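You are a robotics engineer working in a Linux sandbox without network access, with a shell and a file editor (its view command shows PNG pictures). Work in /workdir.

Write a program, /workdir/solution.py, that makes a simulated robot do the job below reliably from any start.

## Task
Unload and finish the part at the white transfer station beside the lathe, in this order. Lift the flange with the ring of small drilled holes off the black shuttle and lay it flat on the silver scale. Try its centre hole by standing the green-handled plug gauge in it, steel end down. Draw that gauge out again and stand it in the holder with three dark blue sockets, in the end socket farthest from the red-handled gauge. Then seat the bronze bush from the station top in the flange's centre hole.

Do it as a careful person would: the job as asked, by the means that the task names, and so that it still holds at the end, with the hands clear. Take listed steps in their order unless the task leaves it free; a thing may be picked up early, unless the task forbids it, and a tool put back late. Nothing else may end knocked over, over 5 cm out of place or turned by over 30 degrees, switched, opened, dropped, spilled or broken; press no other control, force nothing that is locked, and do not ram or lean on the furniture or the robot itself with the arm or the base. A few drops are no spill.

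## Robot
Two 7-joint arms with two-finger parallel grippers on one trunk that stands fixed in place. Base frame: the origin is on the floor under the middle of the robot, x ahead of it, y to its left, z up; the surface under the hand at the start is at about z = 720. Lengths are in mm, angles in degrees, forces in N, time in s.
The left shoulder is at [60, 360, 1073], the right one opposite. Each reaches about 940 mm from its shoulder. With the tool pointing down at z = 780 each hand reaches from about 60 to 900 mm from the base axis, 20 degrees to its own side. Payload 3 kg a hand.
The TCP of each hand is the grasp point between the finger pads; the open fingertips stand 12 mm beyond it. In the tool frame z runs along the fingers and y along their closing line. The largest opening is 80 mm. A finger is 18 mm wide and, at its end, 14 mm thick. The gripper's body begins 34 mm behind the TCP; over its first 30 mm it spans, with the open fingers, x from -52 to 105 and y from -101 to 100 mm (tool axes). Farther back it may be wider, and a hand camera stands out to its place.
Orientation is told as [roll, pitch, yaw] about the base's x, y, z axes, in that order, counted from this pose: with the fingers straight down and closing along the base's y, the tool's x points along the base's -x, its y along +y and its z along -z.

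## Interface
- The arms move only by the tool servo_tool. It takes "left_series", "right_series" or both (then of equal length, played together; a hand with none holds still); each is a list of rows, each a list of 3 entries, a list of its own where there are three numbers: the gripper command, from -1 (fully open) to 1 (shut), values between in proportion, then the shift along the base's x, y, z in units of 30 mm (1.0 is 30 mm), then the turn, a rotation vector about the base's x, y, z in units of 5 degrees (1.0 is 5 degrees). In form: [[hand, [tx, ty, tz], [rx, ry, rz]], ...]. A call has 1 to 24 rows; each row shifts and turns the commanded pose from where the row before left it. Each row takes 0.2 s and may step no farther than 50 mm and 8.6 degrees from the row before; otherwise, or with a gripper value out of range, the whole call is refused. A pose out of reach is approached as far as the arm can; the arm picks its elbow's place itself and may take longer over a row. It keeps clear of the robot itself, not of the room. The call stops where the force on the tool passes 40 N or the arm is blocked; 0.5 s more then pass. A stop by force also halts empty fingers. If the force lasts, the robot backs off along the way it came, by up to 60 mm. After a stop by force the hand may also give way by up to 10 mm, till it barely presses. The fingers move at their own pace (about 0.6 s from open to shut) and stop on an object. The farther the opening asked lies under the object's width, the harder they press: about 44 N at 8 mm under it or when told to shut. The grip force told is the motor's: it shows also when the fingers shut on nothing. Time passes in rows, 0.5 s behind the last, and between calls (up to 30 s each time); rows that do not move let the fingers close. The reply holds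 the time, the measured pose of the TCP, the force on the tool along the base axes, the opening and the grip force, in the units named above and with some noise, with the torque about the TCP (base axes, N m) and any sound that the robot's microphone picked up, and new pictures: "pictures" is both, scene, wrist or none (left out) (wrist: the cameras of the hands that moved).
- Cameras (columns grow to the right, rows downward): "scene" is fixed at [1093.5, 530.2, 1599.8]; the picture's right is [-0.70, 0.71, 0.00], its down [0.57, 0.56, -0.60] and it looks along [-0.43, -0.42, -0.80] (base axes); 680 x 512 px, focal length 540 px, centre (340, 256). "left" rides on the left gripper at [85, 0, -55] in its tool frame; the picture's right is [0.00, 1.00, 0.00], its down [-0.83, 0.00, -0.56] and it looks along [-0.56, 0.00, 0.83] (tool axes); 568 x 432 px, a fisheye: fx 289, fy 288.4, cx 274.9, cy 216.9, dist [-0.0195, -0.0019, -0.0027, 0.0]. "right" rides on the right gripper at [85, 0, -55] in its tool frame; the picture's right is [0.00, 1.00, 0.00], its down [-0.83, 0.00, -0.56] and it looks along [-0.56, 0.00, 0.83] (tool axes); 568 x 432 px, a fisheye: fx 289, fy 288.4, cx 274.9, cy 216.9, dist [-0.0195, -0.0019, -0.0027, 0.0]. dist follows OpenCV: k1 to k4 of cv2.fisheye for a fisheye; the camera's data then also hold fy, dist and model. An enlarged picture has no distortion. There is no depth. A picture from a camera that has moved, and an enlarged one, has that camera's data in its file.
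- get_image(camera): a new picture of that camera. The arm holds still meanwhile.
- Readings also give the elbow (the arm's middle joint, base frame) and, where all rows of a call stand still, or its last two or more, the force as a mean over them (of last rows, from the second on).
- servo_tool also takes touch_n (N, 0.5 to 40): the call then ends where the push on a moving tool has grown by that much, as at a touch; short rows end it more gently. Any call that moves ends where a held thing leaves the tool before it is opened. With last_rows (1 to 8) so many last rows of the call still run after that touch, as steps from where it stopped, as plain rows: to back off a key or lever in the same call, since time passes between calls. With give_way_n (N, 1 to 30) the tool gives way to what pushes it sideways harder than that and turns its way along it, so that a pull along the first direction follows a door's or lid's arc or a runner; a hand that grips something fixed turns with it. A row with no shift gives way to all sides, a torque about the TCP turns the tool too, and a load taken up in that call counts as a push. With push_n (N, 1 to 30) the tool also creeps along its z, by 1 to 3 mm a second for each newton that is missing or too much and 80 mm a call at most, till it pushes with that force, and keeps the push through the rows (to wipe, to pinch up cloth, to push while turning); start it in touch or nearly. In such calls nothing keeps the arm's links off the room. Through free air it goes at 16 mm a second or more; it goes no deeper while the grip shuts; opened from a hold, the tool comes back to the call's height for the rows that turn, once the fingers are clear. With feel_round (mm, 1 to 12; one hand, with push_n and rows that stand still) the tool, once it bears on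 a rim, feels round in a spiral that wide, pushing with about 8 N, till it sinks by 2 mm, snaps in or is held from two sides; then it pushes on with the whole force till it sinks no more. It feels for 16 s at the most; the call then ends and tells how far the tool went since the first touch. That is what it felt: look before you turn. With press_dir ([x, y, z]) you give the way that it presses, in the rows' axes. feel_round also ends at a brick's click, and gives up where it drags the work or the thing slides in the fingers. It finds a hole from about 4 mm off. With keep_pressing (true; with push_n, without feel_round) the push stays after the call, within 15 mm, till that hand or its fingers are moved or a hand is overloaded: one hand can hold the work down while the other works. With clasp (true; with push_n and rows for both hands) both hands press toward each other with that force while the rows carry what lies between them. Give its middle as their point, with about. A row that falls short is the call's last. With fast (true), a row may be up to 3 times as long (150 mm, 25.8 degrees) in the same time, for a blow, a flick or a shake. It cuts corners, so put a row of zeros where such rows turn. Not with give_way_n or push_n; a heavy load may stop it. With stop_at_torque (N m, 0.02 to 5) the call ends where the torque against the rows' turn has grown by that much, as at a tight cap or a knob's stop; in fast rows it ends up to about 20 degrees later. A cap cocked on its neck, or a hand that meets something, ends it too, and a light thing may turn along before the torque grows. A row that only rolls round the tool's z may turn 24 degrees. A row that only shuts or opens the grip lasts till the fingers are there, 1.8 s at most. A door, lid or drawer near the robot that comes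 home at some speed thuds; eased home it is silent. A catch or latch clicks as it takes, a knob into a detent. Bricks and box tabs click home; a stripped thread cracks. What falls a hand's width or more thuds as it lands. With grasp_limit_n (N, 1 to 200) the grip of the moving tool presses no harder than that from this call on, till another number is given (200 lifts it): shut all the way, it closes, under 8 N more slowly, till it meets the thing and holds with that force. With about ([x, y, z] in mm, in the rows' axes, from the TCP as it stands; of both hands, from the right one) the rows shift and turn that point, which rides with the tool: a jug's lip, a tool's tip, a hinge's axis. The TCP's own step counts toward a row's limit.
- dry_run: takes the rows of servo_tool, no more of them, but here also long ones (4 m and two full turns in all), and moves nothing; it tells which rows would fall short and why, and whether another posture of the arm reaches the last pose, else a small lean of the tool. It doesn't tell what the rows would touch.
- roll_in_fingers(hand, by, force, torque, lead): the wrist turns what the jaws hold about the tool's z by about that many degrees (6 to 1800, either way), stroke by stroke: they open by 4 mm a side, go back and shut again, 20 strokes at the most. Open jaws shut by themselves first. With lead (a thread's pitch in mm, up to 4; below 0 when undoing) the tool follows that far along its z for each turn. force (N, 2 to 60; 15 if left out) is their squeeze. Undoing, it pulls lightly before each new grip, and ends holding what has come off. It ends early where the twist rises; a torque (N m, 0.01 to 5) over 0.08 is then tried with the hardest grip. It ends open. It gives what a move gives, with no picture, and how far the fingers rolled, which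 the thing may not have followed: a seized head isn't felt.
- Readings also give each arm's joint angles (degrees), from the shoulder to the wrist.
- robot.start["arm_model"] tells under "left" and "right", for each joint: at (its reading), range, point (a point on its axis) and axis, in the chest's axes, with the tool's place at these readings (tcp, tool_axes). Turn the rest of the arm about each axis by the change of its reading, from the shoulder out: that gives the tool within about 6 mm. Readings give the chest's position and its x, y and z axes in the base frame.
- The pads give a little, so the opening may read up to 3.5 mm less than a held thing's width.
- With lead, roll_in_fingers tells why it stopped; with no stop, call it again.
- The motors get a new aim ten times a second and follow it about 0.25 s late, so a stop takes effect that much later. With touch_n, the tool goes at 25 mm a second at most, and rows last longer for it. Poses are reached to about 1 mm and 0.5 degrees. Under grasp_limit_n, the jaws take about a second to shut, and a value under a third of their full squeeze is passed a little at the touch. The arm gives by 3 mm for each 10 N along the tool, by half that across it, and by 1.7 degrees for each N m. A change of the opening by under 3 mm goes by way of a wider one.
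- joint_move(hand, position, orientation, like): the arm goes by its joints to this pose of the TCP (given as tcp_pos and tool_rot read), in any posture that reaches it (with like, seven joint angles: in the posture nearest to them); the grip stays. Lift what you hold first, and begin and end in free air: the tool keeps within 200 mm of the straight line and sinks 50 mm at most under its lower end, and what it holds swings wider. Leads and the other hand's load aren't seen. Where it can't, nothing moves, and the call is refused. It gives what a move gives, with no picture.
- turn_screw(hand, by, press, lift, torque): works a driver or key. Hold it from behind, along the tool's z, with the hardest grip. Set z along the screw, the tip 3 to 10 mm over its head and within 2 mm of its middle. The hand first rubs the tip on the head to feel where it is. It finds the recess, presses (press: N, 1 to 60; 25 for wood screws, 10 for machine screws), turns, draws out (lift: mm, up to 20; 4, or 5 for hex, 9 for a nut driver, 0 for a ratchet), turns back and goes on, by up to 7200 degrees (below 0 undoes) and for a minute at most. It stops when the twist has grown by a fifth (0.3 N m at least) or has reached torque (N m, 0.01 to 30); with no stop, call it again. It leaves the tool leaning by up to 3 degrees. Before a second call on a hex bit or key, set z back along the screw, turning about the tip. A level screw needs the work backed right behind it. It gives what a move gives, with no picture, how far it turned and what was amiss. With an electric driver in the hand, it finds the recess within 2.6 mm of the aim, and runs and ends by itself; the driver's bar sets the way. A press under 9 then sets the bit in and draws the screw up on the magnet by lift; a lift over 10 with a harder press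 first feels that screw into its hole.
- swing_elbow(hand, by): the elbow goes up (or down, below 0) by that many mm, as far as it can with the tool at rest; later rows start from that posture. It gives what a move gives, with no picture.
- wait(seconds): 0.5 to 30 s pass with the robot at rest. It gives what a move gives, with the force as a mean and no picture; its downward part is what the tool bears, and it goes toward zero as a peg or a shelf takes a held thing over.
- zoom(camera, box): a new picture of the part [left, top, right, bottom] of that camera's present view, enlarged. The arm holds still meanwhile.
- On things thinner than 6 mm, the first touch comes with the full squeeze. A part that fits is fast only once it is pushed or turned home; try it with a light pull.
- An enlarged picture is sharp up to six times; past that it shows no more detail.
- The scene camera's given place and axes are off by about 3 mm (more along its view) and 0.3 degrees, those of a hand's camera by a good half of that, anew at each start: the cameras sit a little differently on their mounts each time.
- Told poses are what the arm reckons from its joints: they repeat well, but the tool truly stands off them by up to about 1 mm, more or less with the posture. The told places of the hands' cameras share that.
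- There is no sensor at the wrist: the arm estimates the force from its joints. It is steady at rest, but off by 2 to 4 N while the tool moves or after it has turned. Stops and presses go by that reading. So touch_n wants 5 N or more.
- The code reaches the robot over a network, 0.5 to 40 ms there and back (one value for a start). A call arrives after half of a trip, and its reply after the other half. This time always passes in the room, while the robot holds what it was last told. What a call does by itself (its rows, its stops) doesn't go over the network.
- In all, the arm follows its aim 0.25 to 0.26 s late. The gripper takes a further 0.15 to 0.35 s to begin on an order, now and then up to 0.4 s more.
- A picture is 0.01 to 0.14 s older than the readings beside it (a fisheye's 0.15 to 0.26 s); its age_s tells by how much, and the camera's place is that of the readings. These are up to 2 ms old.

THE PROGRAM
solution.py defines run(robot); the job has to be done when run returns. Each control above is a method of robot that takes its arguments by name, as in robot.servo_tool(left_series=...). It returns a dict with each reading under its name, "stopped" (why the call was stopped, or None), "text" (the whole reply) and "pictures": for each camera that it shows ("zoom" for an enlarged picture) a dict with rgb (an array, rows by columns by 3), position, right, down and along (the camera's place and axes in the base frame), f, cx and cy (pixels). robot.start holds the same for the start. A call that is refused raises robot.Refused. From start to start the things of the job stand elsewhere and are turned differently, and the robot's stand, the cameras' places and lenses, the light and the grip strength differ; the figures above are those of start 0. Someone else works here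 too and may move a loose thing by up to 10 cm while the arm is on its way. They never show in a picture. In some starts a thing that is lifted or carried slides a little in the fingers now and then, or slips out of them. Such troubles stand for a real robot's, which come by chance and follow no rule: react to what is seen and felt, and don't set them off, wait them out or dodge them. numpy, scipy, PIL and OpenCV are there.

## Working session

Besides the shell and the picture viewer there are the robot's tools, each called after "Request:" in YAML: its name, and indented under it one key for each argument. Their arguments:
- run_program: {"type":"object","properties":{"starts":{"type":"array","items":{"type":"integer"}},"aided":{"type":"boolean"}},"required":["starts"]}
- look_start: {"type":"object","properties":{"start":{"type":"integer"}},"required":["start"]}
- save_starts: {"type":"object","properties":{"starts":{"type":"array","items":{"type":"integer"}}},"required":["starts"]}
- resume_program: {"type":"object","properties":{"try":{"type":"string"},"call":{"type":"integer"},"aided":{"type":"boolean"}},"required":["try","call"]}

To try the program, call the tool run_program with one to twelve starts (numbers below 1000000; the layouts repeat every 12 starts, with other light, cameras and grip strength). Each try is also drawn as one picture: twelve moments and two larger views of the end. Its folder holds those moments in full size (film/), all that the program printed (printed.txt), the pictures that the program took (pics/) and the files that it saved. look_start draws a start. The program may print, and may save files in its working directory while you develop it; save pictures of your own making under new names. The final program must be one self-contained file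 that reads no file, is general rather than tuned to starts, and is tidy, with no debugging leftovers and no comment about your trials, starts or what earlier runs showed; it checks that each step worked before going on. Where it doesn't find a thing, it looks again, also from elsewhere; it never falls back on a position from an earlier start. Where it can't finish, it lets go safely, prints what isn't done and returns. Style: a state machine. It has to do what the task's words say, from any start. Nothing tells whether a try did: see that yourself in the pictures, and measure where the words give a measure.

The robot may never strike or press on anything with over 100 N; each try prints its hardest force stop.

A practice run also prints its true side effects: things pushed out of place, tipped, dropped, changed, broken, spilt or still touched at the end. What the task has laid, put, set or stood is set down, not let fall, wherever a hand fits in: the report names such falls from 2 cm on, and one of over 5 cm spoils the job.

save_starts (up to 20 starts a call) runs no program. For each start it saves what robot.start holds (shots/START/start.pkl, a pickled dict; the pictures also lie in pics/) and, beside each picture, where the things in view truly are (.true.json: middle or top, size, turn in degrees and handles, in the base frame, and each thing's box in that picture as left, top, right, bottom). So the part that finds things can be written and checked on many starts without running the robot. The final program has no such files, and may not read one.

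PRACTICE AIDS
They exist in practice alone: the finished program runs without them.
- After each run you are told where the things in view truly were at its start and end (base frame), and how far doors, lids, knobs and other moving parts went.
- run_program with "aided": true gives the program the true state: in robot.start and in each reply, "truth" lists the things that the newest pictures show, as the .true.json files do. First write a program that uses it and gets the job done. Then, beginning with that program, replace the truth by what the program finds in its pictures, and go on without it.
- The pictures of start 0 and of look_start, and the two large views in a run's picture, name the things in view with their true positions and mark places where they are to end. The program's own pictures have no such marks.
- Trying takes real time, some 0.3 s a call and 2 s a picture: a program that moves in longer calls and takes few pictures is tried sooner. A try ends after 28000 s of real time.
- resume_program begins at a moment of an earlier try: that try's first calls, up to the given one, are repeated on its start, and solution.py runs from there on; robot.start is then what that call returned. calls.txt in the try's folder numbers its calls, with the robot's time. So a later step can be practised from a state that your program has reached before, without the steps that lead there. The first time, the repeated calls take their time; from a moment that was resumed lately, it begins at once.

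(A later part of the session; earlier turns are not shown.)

```bash
cd /workdir/dev; wc -l src/*; cat src/10_geometry* src/30_models* src/50_planning*
```

```text
  176 src/10_geometry.py
  254 src/20_vision.py
  157 src/30_models.py
  283 src/40_bench.py
  192 src/50_planning.py
  117 src/60_robot.py
  276 src/70_handling.py
  543 src/80_job.py
 1998 total
"""Lay the flange on the scale, try its bore with the green gauge, stow the gauge, seat the bush.

Lengths are in mm, angles in degrees, forces in N.  A pose is [x, y, z, roll, pitch, yaw]
of a TCP in the base frame; a frame is a 4 x 4 matrix.
"""
import contextlib
import copy
import itertools
from collections import Counter, namedtuple

import cv2
import numpy as np
from scipy.spatial.transform import Rotation

UP = np.array([0.0, 0.0, 1.0])
TOOL_DOWN = np.diag([-1.0, 1.0, -1.0])


# ---------------------------------------------------------------- geometry

def unit(v):
    return v / (np.linalg.norm(v, axis=-1, keepdims=True) + 1e-12)


def dot(a, b):
    return np.sum(a * b, axis=-1)


def wrap(angle, period=360.0):
    return (angle + period / 2) % period - period / 2


def bearing(v):
    return np.degrees(np.arctan2(v[..., 1], v[..., 0]))


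def heading(angle):
    a = np.radians(angle)
    return np.stack([np.cos(a), np.sin(a), 0 * a], axis=-1)


def apart(a, b):
    """Distance as seen from above."""
    return np.linalg.norm(np.asarray(a)[..., :2] - np.asarray(b)[..., :2], axis=-1)


def slant(axis):
    return np.degrees(np.arccos(np.clip(axis[..., 2], -1, 1)))


def turn(vector):
    return Rotation.from_rotvec(vector, degrees=True).as_matrix()


def swing(a, b):
    """The smallest rotation that takes direction a to direction b."""
    return Rotation.align_vectors([b], [a])[0].as_matrix()


def frame(origin, axes=np.eye(3)):
    origin = np.asarray(origin, float)
    f = np.zeros(np.broadcast_shapes(origin.shape[:-1], axes.shape[:-2]) + (4, 4))
    f[..., :3, :3], f[..., :3, 3], f[..., 3, 3] = axes, origin, 1
    return f


def spin(angles):
    return frame(np.zeros(3), turn(np.multiply.outer(angles, UP)))


def turned_about(point, axes):
    return frame(point, axes) @ frame(-np.asarray(point, float))


def origin_of(f):
    return f[..., :3, 3]


def axis_of(f):
    return f[..., :3, 2]


def untwisted(f, like):
    """The frame of a round thing, turned about its z to come nearest to another frame."""
    return frame(origin_of(f), swing(axis_of(like), axis_of(f)) @ like[:3, :3])


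def carry_points(f, points):
    """Points given in a frame (or in each of several), in that frame's parent."""
    return points @ np.swapaxes(f[..., :3, :3], -1, -2) + f[..., None, :3, 3]


def frame_of(pose):
    pose = np.asarray(pose, float)
    axes = Rotation.from_euler("xyz", pose[..., 3:].reshape(-1, 3), degrees=True).as_matrix()
    return frame(pose[..., :3], axes.reshape(pose.shape[:-1] + (3, 3)) @ TOOL_DOWN)


def pose_of(f):
    axes = (f[..., :3, :3] @ TOOL_DOWN).reshape(-1, 3, 3)
    angles = Rotation.from_matrix(axes).as_euler("xyz", degrees=True)
    return np.concatenate([origin_of(f), angles.reshape(f.shape[:-2] + (3,))], axis=-1)


def shifted(pose, step):
    step = np.asarray(step, float)
    return pose + np.concatenate([step, 0 * step], axis=-1)


def raised(pose, height):
    return shifted(pose, UP * height)


class Solid(namedtuple("Solid", "frame half corner")):
    """A box whose upright edges may be rounded, up to a cylinder."""

    def within(self, parent):
        return Solid(parent @ self.frame, self.half, self.corner)

    def distance(self, points):
        q = np.abs((points - origin_of(self.frame)) @ self.frame[:3, :3]) - self.half
        x, y, z = q[..., 0] + self.corner, q[..., 1] + self.corner, q[..., 2]
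        side = np.hypot(x.clip(0), y.clip(0)) + np.maximum(x, y).clip(max=0) - self.corner
        return np.hypot(side.clip(0), z.clip(0)) + np.maximum(side, z).clip(max=0)

    def hides(self, eye, points):
        """Whether the sight lines from the eye to the points pass through the solid."""
        lines = points - eye
        length = np.linalg.norm(lines, axis=-1)
        rays = lines / length[:, None]
        middle = origin_of(self.frame) - eye
        near = np.flatnonzero(middle @ middle - (rays @ middle) ** 2 < self.half @ self.half)
        gone = np.zeros(len(near))
        hidden = np.zeros(len(points), bool)
        for _ in range(24):
            gap = self.distance(eye + gone[:, None] * rays[near])
            hidden[near[gap < 0]] = True
            gone = gone + gap + 1.0
            going = (gap >= 0) & (gone < length[near])
            near, gone = near[going], gone[going]
            if not len(near):
                break
        return hidden


def box(xs, ys, zs, corner=0.0):
    spans = np.array([xs, ys, zs], float)
    return Solid(frame(spans.mean(axis=1)), np.ptp(spans, axis=1) / 2, corner)


def drum(radius, zs, x=0.0, y=0.0):
    return box((x - radius, x + radius), (y - radius, y + radius), zs, radius)


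def rod(a, b, radius):
    half = np.linalg.norm(b - a) / 2 + radius * 0.8
    return drum(radius, (-half, half)).within(frame((a + b) / 2, swing(UP, b - a)))


def combinations(*choices):
    return np.array(list(itertools.product(*choices)), float)


def lattice(xs, ys):
    return combinations(xs, ys, [0])


def balls(radius, xs, ys, zs):
    """A lattice of spheres, each [x, y, z, radius]."""
    return combinations(xs, ys, zs, [radius])


def placed(solids, parent):
    return [solid.within(parent) for solid in solids]


# ---------------------------------------------------------------- the station and its things

# A thing's own frame has its origin in the middle of its foot, and z up.  The station's frame
# lies on its top under the middle of the shuttle, with x along the rails, away from the holder.
STATION_TOP, STATION_X, STATION_Y = 720.0, (-542.0, 223.0), (-372.0, 190.0)
SHUTTLE_PIN = 62.0
FLANGE_RADIUS, RECESS_RADIUS, HUB_RADIUS, MOUTH_RADIUS = 89.4, 55.4, 32.0, 15.9
FLANGE_TOP, BORE_MOUTH, HUB_TOP = 32.0, 26.0, 24.0
GAUGE_TOP, HANDLE_TOP, HANDLE_RADIUS = 115.0, 113.0, 9.0
PLUG_TOP, PLUG_LEAD, PLUG_RADIUS = 34.0, 0.5, 14.7
BUSH_TOP, COLLAR_EDGE, COLLAR_SEAT, SLEEVE_LEAD = 28.0, 27.0, 25.0, 0.5
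COLLAR_RADIUS, SLEEVE_RADIUS, LINING_RADIUS = 17.9, 14.85, 10.4
GAUGE_LIE, BUSH_LIE = 94.0, 83.0                    # their tilts when they lie on their sides
SCALE_HALF, SCALE_TOP, TARE_KEY = (85.0, 110.0), 18.0, (56.0, -86.0)
SOCKET_PITCH, SOCKET_TOP, SOCKET_FLOOR, SOCKET_OUTER, SOCKET_INNER = 58.0, 33.0, 8.0, 27.5, 16.25

STATION_FLOORS = [box(STATION_X, STATION_Y, (-700, 0)), box((-438, 138), (-90, 150), (0, 7))]
STATION_SOLIDS = [
    box((-430, 118), (-68, -52), (0, 22)),          # rails
    box((-430, 118), (22, 38), (0, 22)),
    box((-61, 61), (-78, 80), (0, 40)),             # shuttle, its disc and its pin
    drum(42, (0, 44), y=-15),
    drum(14, (0, SHUTTLE_PIN), y=-15),
    box((-410, 88), (80, 128), (0, 62)),            # drive cylinder, carriage, cable chain, hose
    box((-30, 30), (55, 128), (0, 68)),
    box((-260, 90), (148, 182), (0, 22)),
    box((-405, -255), (128, 215), (20, 50), 30),
    box((-336, -298), (-282, -247), (0, 198)),      # post, with its bar and orange plate
    box((-495, -336), (-255, -246), (166, 190)),
    box((-507, -437), (-247, -242), (32, 188)),
    box((128, 170), (-335, -278), (0, 95)),         # valve block on its post, and slanted cylinder
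    box((106, 195), (-335, -230), (95, 222)),
    box((135, 185), (-230, -150), (70, 185)),
    box((135, 185), (-150, -72), (50, 125)),
    box((135, 185), (-112, -72), (0, 50)),
]
FLANGE_RIM = drum(FLANGE_RADIUS, (HUB_TOP, FLANGE_TOP))
KEEP_OUT = [
    box((-545, -485), (105, 200), (0, 30)),         # the corner where a loose socket is kept
    box((-1900, -1190), (-540, -20), (-720, 1500)),  # the cabinet behind the robot
]

# A shape gives its outline for an eye, the solids that hide parts of that outline, the colour
# channels that show it best, and how far (mm) a true edge may lie off the outline.
Shape = namedtuple("Shape", "outline core channels slack")

GREY = np.array([[0.33], [0.33], [0.33]])
GREEN = np.array([[-0.9, 0.2], [1.2, 0.2], [-0.3, 0.2]])
RED = np.array([[0.9, 0.2], [-0.45, 0.2], [-0.45, 0.2]])
BRONZE = np.array([[0.6, 0.15], [0.4, 0.15], [-1.0, 0.15]])
BLUE = np.array([[-0.7, 0.33], [0.0, 0.33], [1.2, 0.33]])


def rectangle(xs, ys, z, shade=0, count=20):
    return polygon([(xs[i], ys[j], z) for i, j in ((0, 0), (1, 0), (1, 1), (0, 1))], shade, count)


def near_arc(radius, z, eye):
    outline = ring(radius, z)
    return outline[facing(outline, eye)]


def station_outline(eye):
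    return np.vstack([
        rectangle(STATION_X, STATION_Y, 0),
        edge((-438, 150, 6), (-438, -90, 6), -1, 24), edge((-438, -90, 6), (-90, -90, 6), -1, 30),
        *(edge((-425, y, 24), (-110, y, 24), shade, 14)
          for y, shade in ((-68, 1), (-52, -1), (22, 1), (38, -1))),
        *(edge((x, -244, 40), (x, -244, 180), 0, 12) for x in (-508, -436))])


def flange_outline(eye):
    return np.vstack([ring(FLANGE_RADIUS, FLANGE_TOP - 0.5), near_arc(FLANGE_RADIUS, HUB_TOP, eye),
                      ring(RECESS_RADIUS, FLANGE_TOP, -1, 72), ring(MOUTH_RADIUS, BORE_MOUTH, 0, 24)])


def gauge_outline(eye):
    corners = HANDLE_RADIUS * heading(60.0 * np.arange(6))
    lit = facing(polygon(corners, count=1), eye)
    lines = [edge(corners[k] + UP * PLUG_TOP, corners[k] + UP * HANDLE_TOP, -1 if lit[k] else 1, 20)
             for k in range(6) if lit[k] != lit[k - 1]]
    cap = polygon(corners + UP * HANDLE_TOP, count=5)
    return np.vstack([*lines, cap[facing(cap, eye) != (eye[2] > GAUGE_TOP)],
                      ring(PLUG_RADIUS, PLUG_TOP, 0, 36), near_arc(PLUG_RADIUS, PLUG_LEAD, eye),
                      flanks(PLUG_RADIUS, (PLUG_LEAD, PLUG_TOP), eye, 5)])


def bush_outline(eye):
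    if eye[2] > BUSH_TOP / 2:
        rings = [ring(COLLAR_RADIUS, COLLAR_EDGE), ring(LINING_RADIUS, BUSH_TOP, 0, 36),
                 near_arc(SLEEVE_RADIUS, SLEEVE_LEAD, eye)]
    else:
        rings = [ring(COLLAR_RADIUS, COLLAR_SEAT), ring(LINING_RADIUS, 0.0, 0, 36),
                 ring(SLEEVE_RADIUS, SLEEVE_LEAD)]
    return np.vstack([*rings, flanks(SLEEVE_RADIUS, (SLEEVE_LEAD, COLLAR_SEAT), eye, 8 if abs(unit(eye)[2]) > 0.5 else 20)])


def scale_outline(eye):
    sides = rectangle(*np.outer(SCALE_HALF, (-1, 1)), SCALE_TOP, count=24)
    return np.vstack([sides[np.any(np.abs(sides[:, :2]) < np.subtract(SCALE_HALF, 14.0), axis=1)],
                      rectangle((-30, 30), (-97, -73), SCALE_TOP, count=6), ring(9, SCALE_TOP, -1, 28, *TARE_KEY)])


def holder_outline(eye):
    return np.vstack([ring(radius, SOCKET_TOP, shade, 32, x) for x in SOCKET_PITCH * np.arange(-1, 2)
                      for radius, shade in ((SOCKET_OUTER, 0), (SOCKET_INNER, -1))])


def finger_outline(eye):
    return np.vstack([line for side in (-1, 1) for line in (
        edge((9, side * 48.8, -5), (9, side * 48.8, 9), -side, 14),
        edge((-8, side * 47.3, -6.2), (8, side * 47.3, -6.2), -side, 10),
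        edge((9, side * 44, 9.8), (9, side * 52, 9.8), 0, 8))])


STATION = Shape(station_outline, [], GREY, 2.5)
OPEN_FINGERS = Shape(finger_outline, [], GREY, 0.3)

# A model has a shape, the solids that it fills and a hull of points on which it can come to rest;
# maybe also a paint that shows at its spots.
Model = namedtuple("Model", "shape solids hull paint spots", defaults=(None, None))


def hoops(*sections):
    return np.vstack([ring(radius, z, count=12)[:, :3] for radius, z in sections])


def gauge_model(channels, paint):
    core = [drum(7.2, (PLUG_TOP, HANDLE_TOP - 1)), drum(PLUG_RADIUS - 1, (2, PLUG_TOP - 1))]
    solids = [drum(HANDLE_RADIUS, (0, GAUGE_TOP)), drum(PLUG_RADIUS, (0, PLUG_TOP))]
    hull = hoops((PLUG_RADIUS, 0), (PLUG_RADIUS, PLUG_TOP), *((8, z) for z in (55, 70, 85, 100, 113)))
    spots = edge(UP * 45, UP * 105)[:, :3]
    return Model(Shape(gauge_outline, core, channels, 0.7), solids, hull, paint, spots)


FLANGE, SCALE, HOLDER, RED_GAUGE, GAUGE, BUSH = "flange", "scale", "holder", "red gauge", "green gauge", "bush"
CARRIED = (FLANGE, GAUGE, BUSH)
MODELS = {
    FLANGE: Model(Shape(flange_outline, [], GREY, 0.8),
                  [drum(FLANGE_RADIUS, (HUB_TOP - 2, BORE_MOUTH)), drum(HUB_RADIUS, (0, HUB_TOP))],
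                  hoops((HUB_RADIUS, 0), (FLANGE_RADIUS, HUB_TOP), (FLANGE_RADIUS, FLANGE_TOP))),
    SCALE: Model(Shape(scale_outline, [], np.c_[GREY, GREEN[:, 0]], 1.8),
                 [box(*np.outer(SCALE_HALF, (-1, 1)), (0, SCALE_TOP), 15)],
                 lattice(np.linspace(-70, 70, 6), np.linspace(-95, 95, 8))),
    RED_GAUGE: gauge_model(RED, Paint(0, 13, 0.35)),
    GAUGE: gauge_model(GREEN, Paint(138, 28, 0.3)),
    HOLDER: Model(Shape(holder_outline, [], BLUE, 0.8),
                  [box((-86, 86), (-28, 28), (0, SOCKET_TOP), 28), box((-90, 90), (-35, 35), (0, SOCKET_FLOOR))],
                  lattice(np.linspace(-80, 80, 8), (-25, 0, 25)), Paint(220, 30, 0.12),
                  np.vstack([ring(22, SOCKET_TOP, 0, 12, x) for x in SOCKET_PITCH * np.arange(-1, 2)])[:, :3]),
    BUSH: Model(Shape(bush_outline, [drum(17.3, (25.5, 26.5)), drum(14.0, (1.5, 27))], BRONZE, 0.5),
                [drum(COLLAR_RADIUS, (0, BUSH_TOP))],
                hoops((SLEEVE_RADIUS, 0), (COLLAR_RADIUS, COLLAR_SEAT), (COLLAR_RADIUS, BUSH_TOP)),
                Paint(36, 12, 0.25), hoops((13, 3), (13, 15), (14, COLLAR_EDGE))),
}


# ---------------------------------------------------------------- the arms' build, and planning

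UPPER_ARM, FOREARM, FOREARM_DROOP, WRIST_OFFSET, WRIST_LENGTH = 326.6, 392.8, 12.1, 88.0, 207.0
FULL_OPENING, FINGERTIP = 80.0, 12.0
LEAST_ROOM, ROUTE_ROOM, AMPLE_ROOM = 6.0, 18.0, 60.0

# The gripper body and its corners, the box and camera on it, and the last link;
# then that link's beak and cable, which are mirrored on the right arm.
HAND_BALLS = np.vstack([
    balls(22, [0], np.linspace(-82, 82, 9), [-54, -80]), balls(10, [-9, 9], [-93, 93], [-42]),
    balls(18, [-36], [-8, 8], [-48, -68]), balls(24, [90], [-4, 4], [-59]),
    balls(13, [65], [0], [-80]), balls(13, [47], [0], [-92]),
    balls(36, [0], [0], [-92]), balls(50, [0], [0], [-135, -170, -207, -240])])
LEFT_WRIST_BALLS = np.vstack([balls(34, [-12, 12], [60], [-128]), balls(16, [0], [-88, -62], [-112])])
# The forearm, from the wrist to the elbow: how far inward, how far back, and the radius.
FOREARM_BALLS = np.array([[-5, 0, 56], [35, 0, 60], [72, 0, 64], [65, 70, 58], [45, 140, 58],
                          [10, 210, 60], [0, 300, 70], [0, FOREARM, 100]])
NO_LOAD = np.zeros((0, 4))

Posture = namedtuple("Posture", "wrist elbow hinge slack")


def finger_balls(opening):
    sides = np.array([-1, 1])
    return np.vstack([balls(8, [-3, 3], sides * (opening / 2 + 7), [4, -4]),
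                      balls(12, [0], sides * (opening / 2 + 16), [-15, -27])])


def hand_solids(opening):
    """What hides a hand camera's view: the gripper's body and its fingers."""
    return [box((-28, 28), (-105, 105), (-100, -34))] + [
        box((-10, 10), side * (opening / 2 + np.array(ys)), zs)
        for side in (-1, 1) for ys, zs in (((0.5, 16), (-8, FINGERTIP)), ((7, 30), (-35, -6)))]


class Build:
    """An arm's geometry, with the elbow over the line from the shoulder to the wrist."""

    def __init__(self, shoulder, side):
        self.shoulder, self.side = shoulder, side
        self.column = drum(95, (0, shoulder[2] + 70), *shoulder[:2])
        self.balls = np.vstack([HAND_BALLS, LEFT_WRIST_BALLS * [1, side, 1, 1]])

    def easy_yaw(self, points):
        """The yaw that has the last joint in the middle of its range."""
        return bearing(points[..., :3] - self.shoulder) - 45.0 * self.side

    def poses(self, tools):
        """Poses for tool frames, each yaw counted the way round that the last joint can take."""
        poses = pose_of(tools)
        easy = self.easy_yaw(poses)
        poses[..., 5] = easy + wrap(poses[..., 5] - easy)
        return poses

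    def posture(self, poses):
        """Where the joints are, and how far (mm or degrees) the arm is from a limit."""
        tools = frame_of(poses)
        axis = axis_of(tools)
        root = origin_of(tools) - WRIST_LENGTH * axis
        forearm = unit((root - self.shoulder) * [1, 1, 0]) - 0.5 * UP
        for _ in range(4):
            outward = unit(forearm - dot(forearm, axis)[..., None] * axis)
            wrist = root - WRIST_OFFSET * outward
            span = np.linalg.norm(wrist - self.shoulder, axis=-1, keepdims=True)
            ahead = (wrist - self.shoulder) / span
            above = unit(UP - ahead[..., 2:] * ahead)
            rise = np.arccos(np.clip((FOREARM ** 2 + span ** 2 - UPPER_ARM ** 2) / (2 * FOREARM * span), -1, 1))
            droop = rise + np.radians(FOREARM_DROOP)
            forearm = ahead * np.cos(droop) - above * np.sin(droop)
        elbow = wrist - FOREARM * (ahead * np.cos(rise) - above * np.sin(rise))
        hinge = np.cross(outward, axis)
        bend = np.degrees(np.arccos(dot(forearm, axis).clip(-1, 1)))
        back = -tools[..., :3, 0]
        twist = np.degrees(np.arctan2(dot(back, hinge), dot(back, outward))) + 45.0 * self.side
        roughly = poses[..., 5] - self.easy_yaw(poses)
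        twist = roughly + wrap(twist - roughly)
        slack = np.min([UPPER_ARM + FOREARM - span[..., 0], apart(wrist, self.shoulder) - 190.0,
                        bend - 10.0, 2 * (158.0 - np.abs(twist))], axis=0)
        return Posture(wrist, elbow, -self.side * hinge, slack)

    def solids(self, pose):
        """The arm in rough, as it stands in the way of the other arm or of the scene camera."""
        wrist, elbow, hinge, _ = self.posture(pose)
        hand = [box((-32, 32), (-105, 105), (-125, -34)), box((-52, 112), (-20, 20), (-100, -36)),
                box((-10, 10), (-68, 68), (-34, FINGERTIP)), drum(70, (-280, -100))]
        return placed(hand, frame_of(pose)) + [
            rod(wrist - 15 * hinge, wrist + 80 * hinge, 60), rod(wrist + 30 * hinge, elbow, 80),
            rod(elbow, self.shoulder, 100), self.column]


class Planner:
    """Measures the room that an arm, with what it holds, has among solids, and finds it ways.

    A planner for taking or setting down lets the fingers and the load come right down on things.
    """

    def __init__(self, build, solids, opening, load=NO_LOAD, down=False):
        self.build = build
        self.solids = [*solids, build.column]
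        self.balls = np.vstack([build.balls, finger_balls(opening), load])
        self.radii = np.r_[self.balls[:, 3], FOREARM_BALLS[:, 2]]
        self.close = np.zeros(len(self.radii))
        self.close[len(build.balls):len(self.balls)] = down

    def room(self, poses):
        wrist, elbow, hinge, slack = self.build.posture(poses)
        room = np.minimum(slack, AMPLE_ROOM)
        live = np.flatnonzero(room > -AMPLE_ROOM / 4)
        back = unit(elbow - wrist)
        links = [wrist + aside * hinge + behind * back for aside, behind, _ in FOREARM_BALLS]
        centres = np.concatenate([carry_points(frame_of(poses)[live], self.balls[:, :3]),
                                  np.stack(links, axis=1)[live]], axis=1)
        centres[..., 2] += (LEAST_ROOM + 4) * self.close
        lows, highs = (centres - self.radii[:, None]).min(axis=1), (centres + self.radii[:, None]).max(axis=1)
        for solid in self.solids:
            middle, extent = origin_of(solid.frame), np.abs(solid.frame[:3, :3]) @ solid.half
            gap = np.maximum(lows - middle - extent, middle - extent - highs).max(axis=1)
            near = gap < room[live].clip(0)
            gaps = solid.distance(centres[near]) - self.radii
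            gaps += 5 * self.close * (gaps - LEAST_ROOM).clip(0)
            room[live[near]] = np.minimum(room[live[near]], gaps.min(axis=1))
        return room

    @staticmethod
    def length(a, b):
        return np.linalg.norm((b - a) * [1, 1, 1, 3, 3, 1.8], axis=-1)

    def line(self, a, b):
        return np.linspace(a, b, 2 + int(self.length(a, b) / 8))

    def paced(self, a, b):
        """A pose for each row from a to b: close together at the ends and where room is tight."""
        poses = self.line(a, b)
        from_ends = np.minimum(self.length(a, poses), self.length(b, poses))
        pace = np.clip(np.minimum(0.5 * self.room(poses), 8 + 0.5 * from_ends), 9, 30)
        rows = np.maximum(self.length(poses[0], poses[1]) / pace[1:], np.abs(poses[1] - poses[0])[3:].sum() / 7.5)
        clock = np.r_[0, np.cumsum(rows + 1e-6)]
        shares = np.interp(np.linspace(0, clock[-1], int(clock[-1]) + 2), clock, np.linspace(0, 1, len(poses)))
        return a + np.r_[shares[1:], 1][:, None] * (b - a)

    def route(self, start, goal):
        """Corners of a free way: straight, else over the top, else round by random trees."""
        ends = self.room(np.array([start, goal]))

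        def free(*corners):
            poses = np.vstack([self.line(a, b) for a, b in zip(corners, corners[1:])])
            wanted = np.minimum(ends[0] - 2 + 0.08 * self.length(start, poses),
                                ends[1] - 2 + 0.08 * self.length(goal, poses))
            return np.all(self.room(poses) >= wanted.clip(max=ROUTE_ROOM))

        if free(start, goal):
            return [start, goal]
        for level in max(start[2], goal[2]) + np.arange(0, 260, 20):
            over_start, over_goal = raised(start, level - start[2]), raised(goal, level - goal[2])
            for bends in ([], [np.r_[over_goal[:3], start[3:]]], [np.r_[over_start[:3], goal[3:]]]):
                corners = [start, over_start, *bends, over_goal, goal]
                if free(*corners):
                    return self.shortened(corners, free)
        corners = self.explore(start, goal, free)
        return corners and self.shortened(corners, free)

    def explore(self, start, goal, free):
        random = np.random.default_rng(0)
        trees = [[[start]], [[goal]]]
        for attempt in range(1200):
            aim = start + random.uniform(0, 1, 6) * (goal - start)
            aim = raised(aim, 60) + random.normal(0, [90, 90, 70, 6, 10, 30])
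            reached = []
            for tree in trees if attempt % 2 else trees[::-1]:
                branch = tree[np.argmin(self.length(np.array([way[-1] for way in tree]), aim))]
                for pose in np.linspace(branch[-1], aim, 2 + int(self.length(branch[-1], aim) / 40))[1:]:
                    if not free(branch[-1], pose):
                        break
                    branch = branch + [pose]
                    tree.append(branch)
                aim = branch[-1]
                reached.append(branch)
            if np.allclose(reached[0][-1], reached[1][-1]):
                corners = reached[0] + reached[1][::-1]
                return corners if attempt % 2 else corners[::-1]
        return None

    @staticmethod
    def shortened(corners, free):
        kept = [0]
        while kept[-1] < len(corners) - 1:
            here = kept[-1]
            kept.append(next(k for k in range(len(corners) - 1, here, -1)
                             if k == here + 1 or free(corners[here], corners[k])))
        return [corners[k] for k in kept]
```

```bash
cd /workdir/dev; cat src/70_handling*
```

```text
# ---------------------------------------------------------------- how things are taken and put

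# A step takes a thing to a support, where it sinks by that depth.
Step = namedtuple("Step", "thing support depth words")
LAY_FLANGE, TRY_BORE, STOW_GAUGE, SEAT_BUSH = STEPS = (
    Step(FLANGE, SCALE, 0.0, "lay the flange on the scale"),
    Step(GAUGE, FLANGE, BORE_MOUTH, "stand the green gauge in the flange's centre hole"),
    Step(GAUGE, HOLDER, SOCKET_TOP - SOCKET_FLOOR, "stand the green gauge in the holder"),
    Step(BUSH, FLANGE, COLLAR_SEAT, "seat the bush in the flange"),
)

# A hold is the tool's frame in the thing's frame; the fingers close along the thing's y.
Handling = namedtuple("Handling", [
    "opening",      # of the fingers, to take the thing
    "widths",       # between which the fingers read when they hold it
    "load",         # the thing as spheres
    "holds",        # the usual holds, with their costs
    "makeshifts",   # holds for where there is no room for those
    "heights",      # between which a hold is still good for the job
    "pitches",      # likewise
    "leans",        # at which the thing may be let go at a stopover
    "grips",        # for when it has fallen
])

# A grip is at a height along a fallen thing, with the fingers up to so far askew.
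# A makeshift grip only serves to bring the thing into the open.
Grip = namedtuple("Grip", "height skew makeshift")


def pitched_holds(height, costs):
    return [(frame_of([0, 0, height, 0, pitch, 0]), cost) for pitch, cost in costs.items()]


def wreath(radius, z, count, size):
    return np.c_[ring(radius, z, count=count)[:, :3], np.full(count, size)]


HANDLING = {
    # One finger goes into the centre hole and the other over the rim.
    FLANGE: Handling(
        opening=FULL_OPENING, widths=(70.0, 79.0),
        load=np.vstack([wreath(83, 29, 24, 8), wreath(55, 34, 8, 14), wreath(22, 11, 8, 11)]),
        holds=[(frame_of([0, side * 51.5, 21, 0, 0, 0]), 0) for side in (-1, 1)], makeshifts=[],
        heights=(0, 50), pitches=(-45, 45), leans=(0,), grips=[]),
    GAUGE: Handling(
        opening=44.0, widths=(11.0, 33.0),
        load=np.vstack([balls(16, [0], [0], [14, 26]), balls(10, [0], [0], range(46, 107, 15))]),
        holds=pitched_holds(92, {20: 0, 10: 3, 28: 3, 0: 8, 36: 10, 50: 25, -20: 25}),
        makeshifts=pitched_holds(108, {20: 0, 0: 5, 40: 10, -28: 20, 55: 25}),
        heights=(70, 112), pitches=(-30, 58), leans=(0, 94),
        grips=[Grip(101, 30, False), Grip(85, 30, False), Grip(105, 45, True), Grip(78, 45, True),
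               Grip(52, 30, True), Grip(17, 15, True)]),
    # The bush is safest with the pads under its collar.  If upside down, it is first laid on its side.
    BUSH: Handling(
        opening=52.0, widths=(22.0, 46.0), load=balls(16, [0], [0], [14]),
        holds=pitched_holds(17, {10: 0, 0: 1, 20: 3, -12: 6, -20: 10, 28: 16}),
        makeshifts=pitched_holds(30, {10: 0, 20: 0, -12: 5, -23: 8, 35: 10, 48: 20, -35: 20}),
        heights=(13, 38), pitches=(-24, 38), leans=(0, 11, 22, 85, 100, 113, 180),
        grips=[Grip(26, 15, False), Grip(14, 90, True)]),
}
HOVER, LIFT = 45.0, 55.0
SPINS = spin(np.arange(0.0, 360.0, 10.0))
# The way into the bore: how far a plug's low edge is beyond the wall and under the mouth, and its tilt.
ENTRY_PATH = [(-5, -3, 17), (-5, 3.5, 17), (2.5, 4.5, 17), (4, 6, 11), (5.5, 6, 0), (4.7, 6, 0)]
# Where the bush stands, counted from its seat, while the fingers shift up to this height of it.
LEDGE, COLLAR_HOLD = frame([27, 0, COLLAR_SEAT]), 28.0

# A way tells which arm takes the thing in which pose, how it then holds it, and in which pose it
# puts it on which support (None for a stopover on the station top), tilting it to which side.
Way = namedtuple("Way", "cost arm pick hold put support side", defaults=[np.inf] + [None] * 6)


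def cheapest(ways):
    return min(ways, key=lambda way: way.cost, default=Way())


def resting_place(way):
    """Where the thing comes to rest when it is let go."""
    place = frame_of(way.put) @ np.linalg.inv(way.hold)
    return place if slant(axis_of(place)) > 40 else frame(origin_of(place))


def tightness(room):
    return np.where(room < LEAST_ROOM, np.inf, (30.0 - room).clip(0) ** 2 / 20)


def has_fallen(name, place):
    return name != FLANGE and slant(axis_of(place)) > 12


def grip_shift(name, hold):
    """How far the fingers must shift up a thing before it can go into the bore."""
    height = origin_of(hold)[2]
    return COLLAR_HOLD - height if name == BUSH and height < COLLAR_HOLD - 3 else 0.0


def load_of(name, hold):
    load = HANDLING[name].load
    return np.c_[carry_points(np.linalg.inv(hold), load[:, :3]), load[:, 3]]


def leaned(name, angle):
    """The frame of a thing that touches the ground leaning about its y."""
    place = frame(np.zeros(3), turn([0, angle, 0]))
    return frame(-UP * carry_points(place, MODELS[name].hull)[:, 2].min()) @ place if angle else place


def lined_up(axis, point, height, tool):
    """The hold on a fallen thing; it turns about the gripped point to line up with the fingers."""
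    across = tool[:3, 1]
    if abs(axis @ across) > 0.71:
        axis, across = across * np.sign(axis @ across), unit(np.cross(UP, across))
    else:
        axis = unit(axis - (axis @ across) * across)
    return np.linalg.inv(frame(point - height * axis, np.c_[np.cross(across, axis), across, axis])) @ tool


def entry(side, ahead, depth, tilt):
    """A plug's frame, counted from the bore's mouth, as it leans over its low edge to one side along y."""
    return (frame([0, side * ahead, -depth])
            @ turned_about([0, side * PLUG_RADIUS, 0], turn([-side * tilt, 0, 0])))


def scale_margin(points):
    """How far a hub at these points of the scale's frame is from the edge and from the tare key."""
    edge_gap = np.min(SCALE_HALF - np.abs(points[..., :2]), axis=-1)
    return np.minimum(edge_gap, apart(points, TARE_KEY) - 25) - HUB_RADIUS


def seat_of(step, places):
    """Where the step's thing belongs."""
    if step.support == SCALE:
        return places[SCALE] @ frame(UP * SCALE_TOP)
    if step.support == FLANGE:
        return places[FLANGE] @ frame(UP * (BORE_MOUTH - step.depth))
    ends = sockets(places[HOLDER])[::2]
    return ends[apart(origin_of(ends), origin_of(places[RED_GAUGE])).argmax()]


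class Options:
    """The ways to take a step's thing and to put it down, as things stand.

    The first arm is preferred, and poses near those that have failed are not.
    """

    def __init__(self, bench, step, arms, failed):
        self.bench, self.step, self.arms, self.failed = bench, step, arms, failed
        self.thing, self.handling = step.thing, HANDLING[step.thing]

    def planner(self, arm, hold=None, support=None):
        beneath = {None: (), HOLDER: (HOLDER,)}.get(support, (FLANGE, SCALE))
        load = NO_LOAD if hold is None else load_of(self.thing, hold)
        return Planner(arm, self.bench.obstacles(self.thing, *beneath), self.handling.opening, load, down=True)

    def best_pose(self, planner, frames, costs, holds, yaw):
        """Choose one of a thing's frames, with room for all the holds; give the first hold's pose there."""
        tools = frames @ holds[0]
        poses = planner.build.poses(tools)
        costs = (costs + 0.02 * np.abs(poses[:, 5] - yaw) + 25 * np.abs(tools[:, 2, 1])
                 + sum(20 * (planner.length(poses, pose) < 20) for pose in self.failed)
                 + np.where(slant(-axis_of(tools)) > 70, np.inf, 0))
        bound = costs + tightness(planner.build.posture(poses).slack)
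        live = np.argsort(bound)[:min(500, np.isfinite(bound).sum())]
        live = live[planner.room(poses[live]) >= LEAST_ROOM] if len(live) else live
        if not len(live):
            return None, np.inf
        poses = poses[live]
        passes = [raised(poses, height) for height in (0.0, LIFT / 2, LIFT)]
        passes += [planner.build.poses(frames[live] @ hold) for hold in holds[1:]]
        room = np.min([planner.room(each) for each in passes], axis=0)
        roofed = np.min([planner.room(raised(poses, height)) for height in (90, 130)], axis=0) < 0
        totals = costs[live] + tightness(room) + 6 * roofed
        return poses[totals.argmin()], totals.min()

    def upright_picks(self, arm, place, holds):
        for hold, cost in holds:
            pose, cost = self.best_pose(self.planner(arm), place @ SPINS, cost, [hold], arm.aim[5])
            yield Way(cost, arm, pose, hold)

    def fallen_picks(self, arm, place, grip):
        axis = axis_of(place)
        if slant(axis) > 160:
            grip = grip._replace(height=6.0, skew=90)
        point = origin_of(place) + grip.height * axis
        swings = self.thing == GAUGE and not grip.makeshift
        rises, asides, rolls, skews, flips = combinations(
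            (4.5, 7.5) if self.thing == GAUGE else (0, 3.5, 7), (0, -5, 5) if grip.makeshift else (0,),
            (0, -16, 16) if grip.makeshift else (0,), range(-grip.skew, grip.skew + 1, 15), (0, 180)).T
        yaws = bearing(axis) + flips + skews
        points = point + np.outer(rises, UP) + asides[:, None] * heading(yaws + 90)
        costs = rises + np.abs(asides) + (slant(axis) < 160) * wrap(skews, 90) ** 2 / 30
        planner = self.planner(arm)
        for pitch in (0, 15, -15, 30, -25, 42):
            tools = frame_of(np.c_[points, rolls, np.full(len(yaws), pitch), yaws])
            pose, cost = self.best_pose(planner, tools, costs + 0.3 * abs(pitch), [np.eye(4)], arm.aim[5])
            if cost < (np.inf if grip.makeshift else 60):
                yield Way(cost, arm, pose, lined_up(UP if swings else axis, point, grip.height, frame_of(pose)))

    def picks(self, place, makeshift=False):
        """The ways to take the thing, the best first."""
        picks = []
        for rank, arm in enumerate(self.arms):
            ways = self.upright_picks(arm, place, self.handling.makeshifts if makeshift else self.handling.holds)
            if has_fallen(self.thing, place):
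                ways = [way for grip in self.handling.grips if grip.makeshift == makeshift
                        for way in self.fallen_picks(arm, place, grip)]
            picks += [way._replace(cost=way.cost + 4 * rank) for way in ways if way.cost < np.inf]
        return sorted(picks, key=lambda way: way.cost)

    def to_support(self, way):
        step, hold = self.step, way.hold
        _, _, height, _, pitch, _ = pose_of(hold)
        if (axis_of(hold)[2] > 0 or height != np.clip(height, *self.handling.heights)
                or pitch != np.clip(pitch, *self.handling.pitches)):
            return
        points = np.zeros((1, 3))
        if step.support == SCALE:
            points = lattice(range(-60, 61, 6), range(-84, 85, 6))
            points = points[scale_margin(points) > -10]
        frames = (seat_of(step, self.bench.places) @ frame(points)[:, None] @ SPINS).reshape(-1, 4, 4)
        costs = np.repeat(2 * apart(points, (0, 0)) - 3 * scale_margin(points).clip(max=0), len(SPINS))
        planner = self.planner(way.arm, hold, step.support)
        shift = grip_shift(self.thing, hold)
        for side in (-1, 1) if step.support == FLANGE else (0,):
            holds = [frame(UP * shift) @ hold]
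            if side:
                holds.append(frame(UP * step.depth) @ entry(side, *ENTRY_PATH[2]) @ holds[0])
            if shift:
                holds.append(LEDGE @ hold)
            pose, cost = self.best_pose(planner, frames, costs, holds, way.pick[5])
            if cost < np.inf:
                yield way._replace(cost=way.cost + cost, put=raised(pose, -shift), support=step.support, side=side)

    def to_spot(self, way, spot):
        planner = self.planner(way.arm, way.hold)
        for lean, sense in itertools.product(self.handling.leans, (1, -1)):
            hold = leaned(self.thing, sense * lean) @ way.hold
            pose, cost = self.best_pose(planner, spot @ SPINS, 1.5 * lean, [hold], way.pick[5])
            if cost < np.inf:
                return way._replace(cost=way.cost + cost, put=pose, support=None, side=0)
        return Way()

    def direct(self, picks):
        return cheapest(way for pick in picks for way in self.to_support(pick))

    def stopovers(self, picks):
        """Ways to places on the open part of the station top, the roomiest first."""
        grid = lattice(range(-440, 101, 30), range(-335, -109, 25))
        points = carry_points(self.bench.station, grid)
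        room = np.min([grid[:, 1] - STATION_Y[0],
                       *(solid.distance(points + UP * height)
                         for solid in self.bench.solids(self.thing) for height in (5, 45))], axis=0)
        order = np.argsort(0.02 * apart(points, picks[0].pick) - room.clip(max=70))
        for spot in frame(points[order[room[order] > 28]][:30]):
            way = cheapest(self.to_spot(pick, spot) for pick in picks)
            if way.cost < np.inf:
                yield way, spot

    def best_way(self, picks):
        """Straight to the support if that can be done, else to a place from which it can."""
        way = self.direct(picks)
        if way.cost < np.inf or not picks:
            return way
        ways = (way._replace(cost=way.cost + self.onward_cost(way, spot)) for way, spot in self.stopovers(picks[:14]))
        return cheapest(itertools.islice((way for way in ways if way.cost < np.inf), 4))

    def onward_cost(self, way, spot):
        rest = resting_place(way)
        cost = cheapest(self.picks(rest)).cost if has_fallen(self.thing, rest) else 0.0
        return cost + self.direct(self.picks(spot)).cost if cost < np.inf else cost

    def way_from(self, place):
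        way = self.best_way(self.picks(place))
        return way if way.cost < np.inf else self.best_way(self.picks(place, makeshift=True))
```

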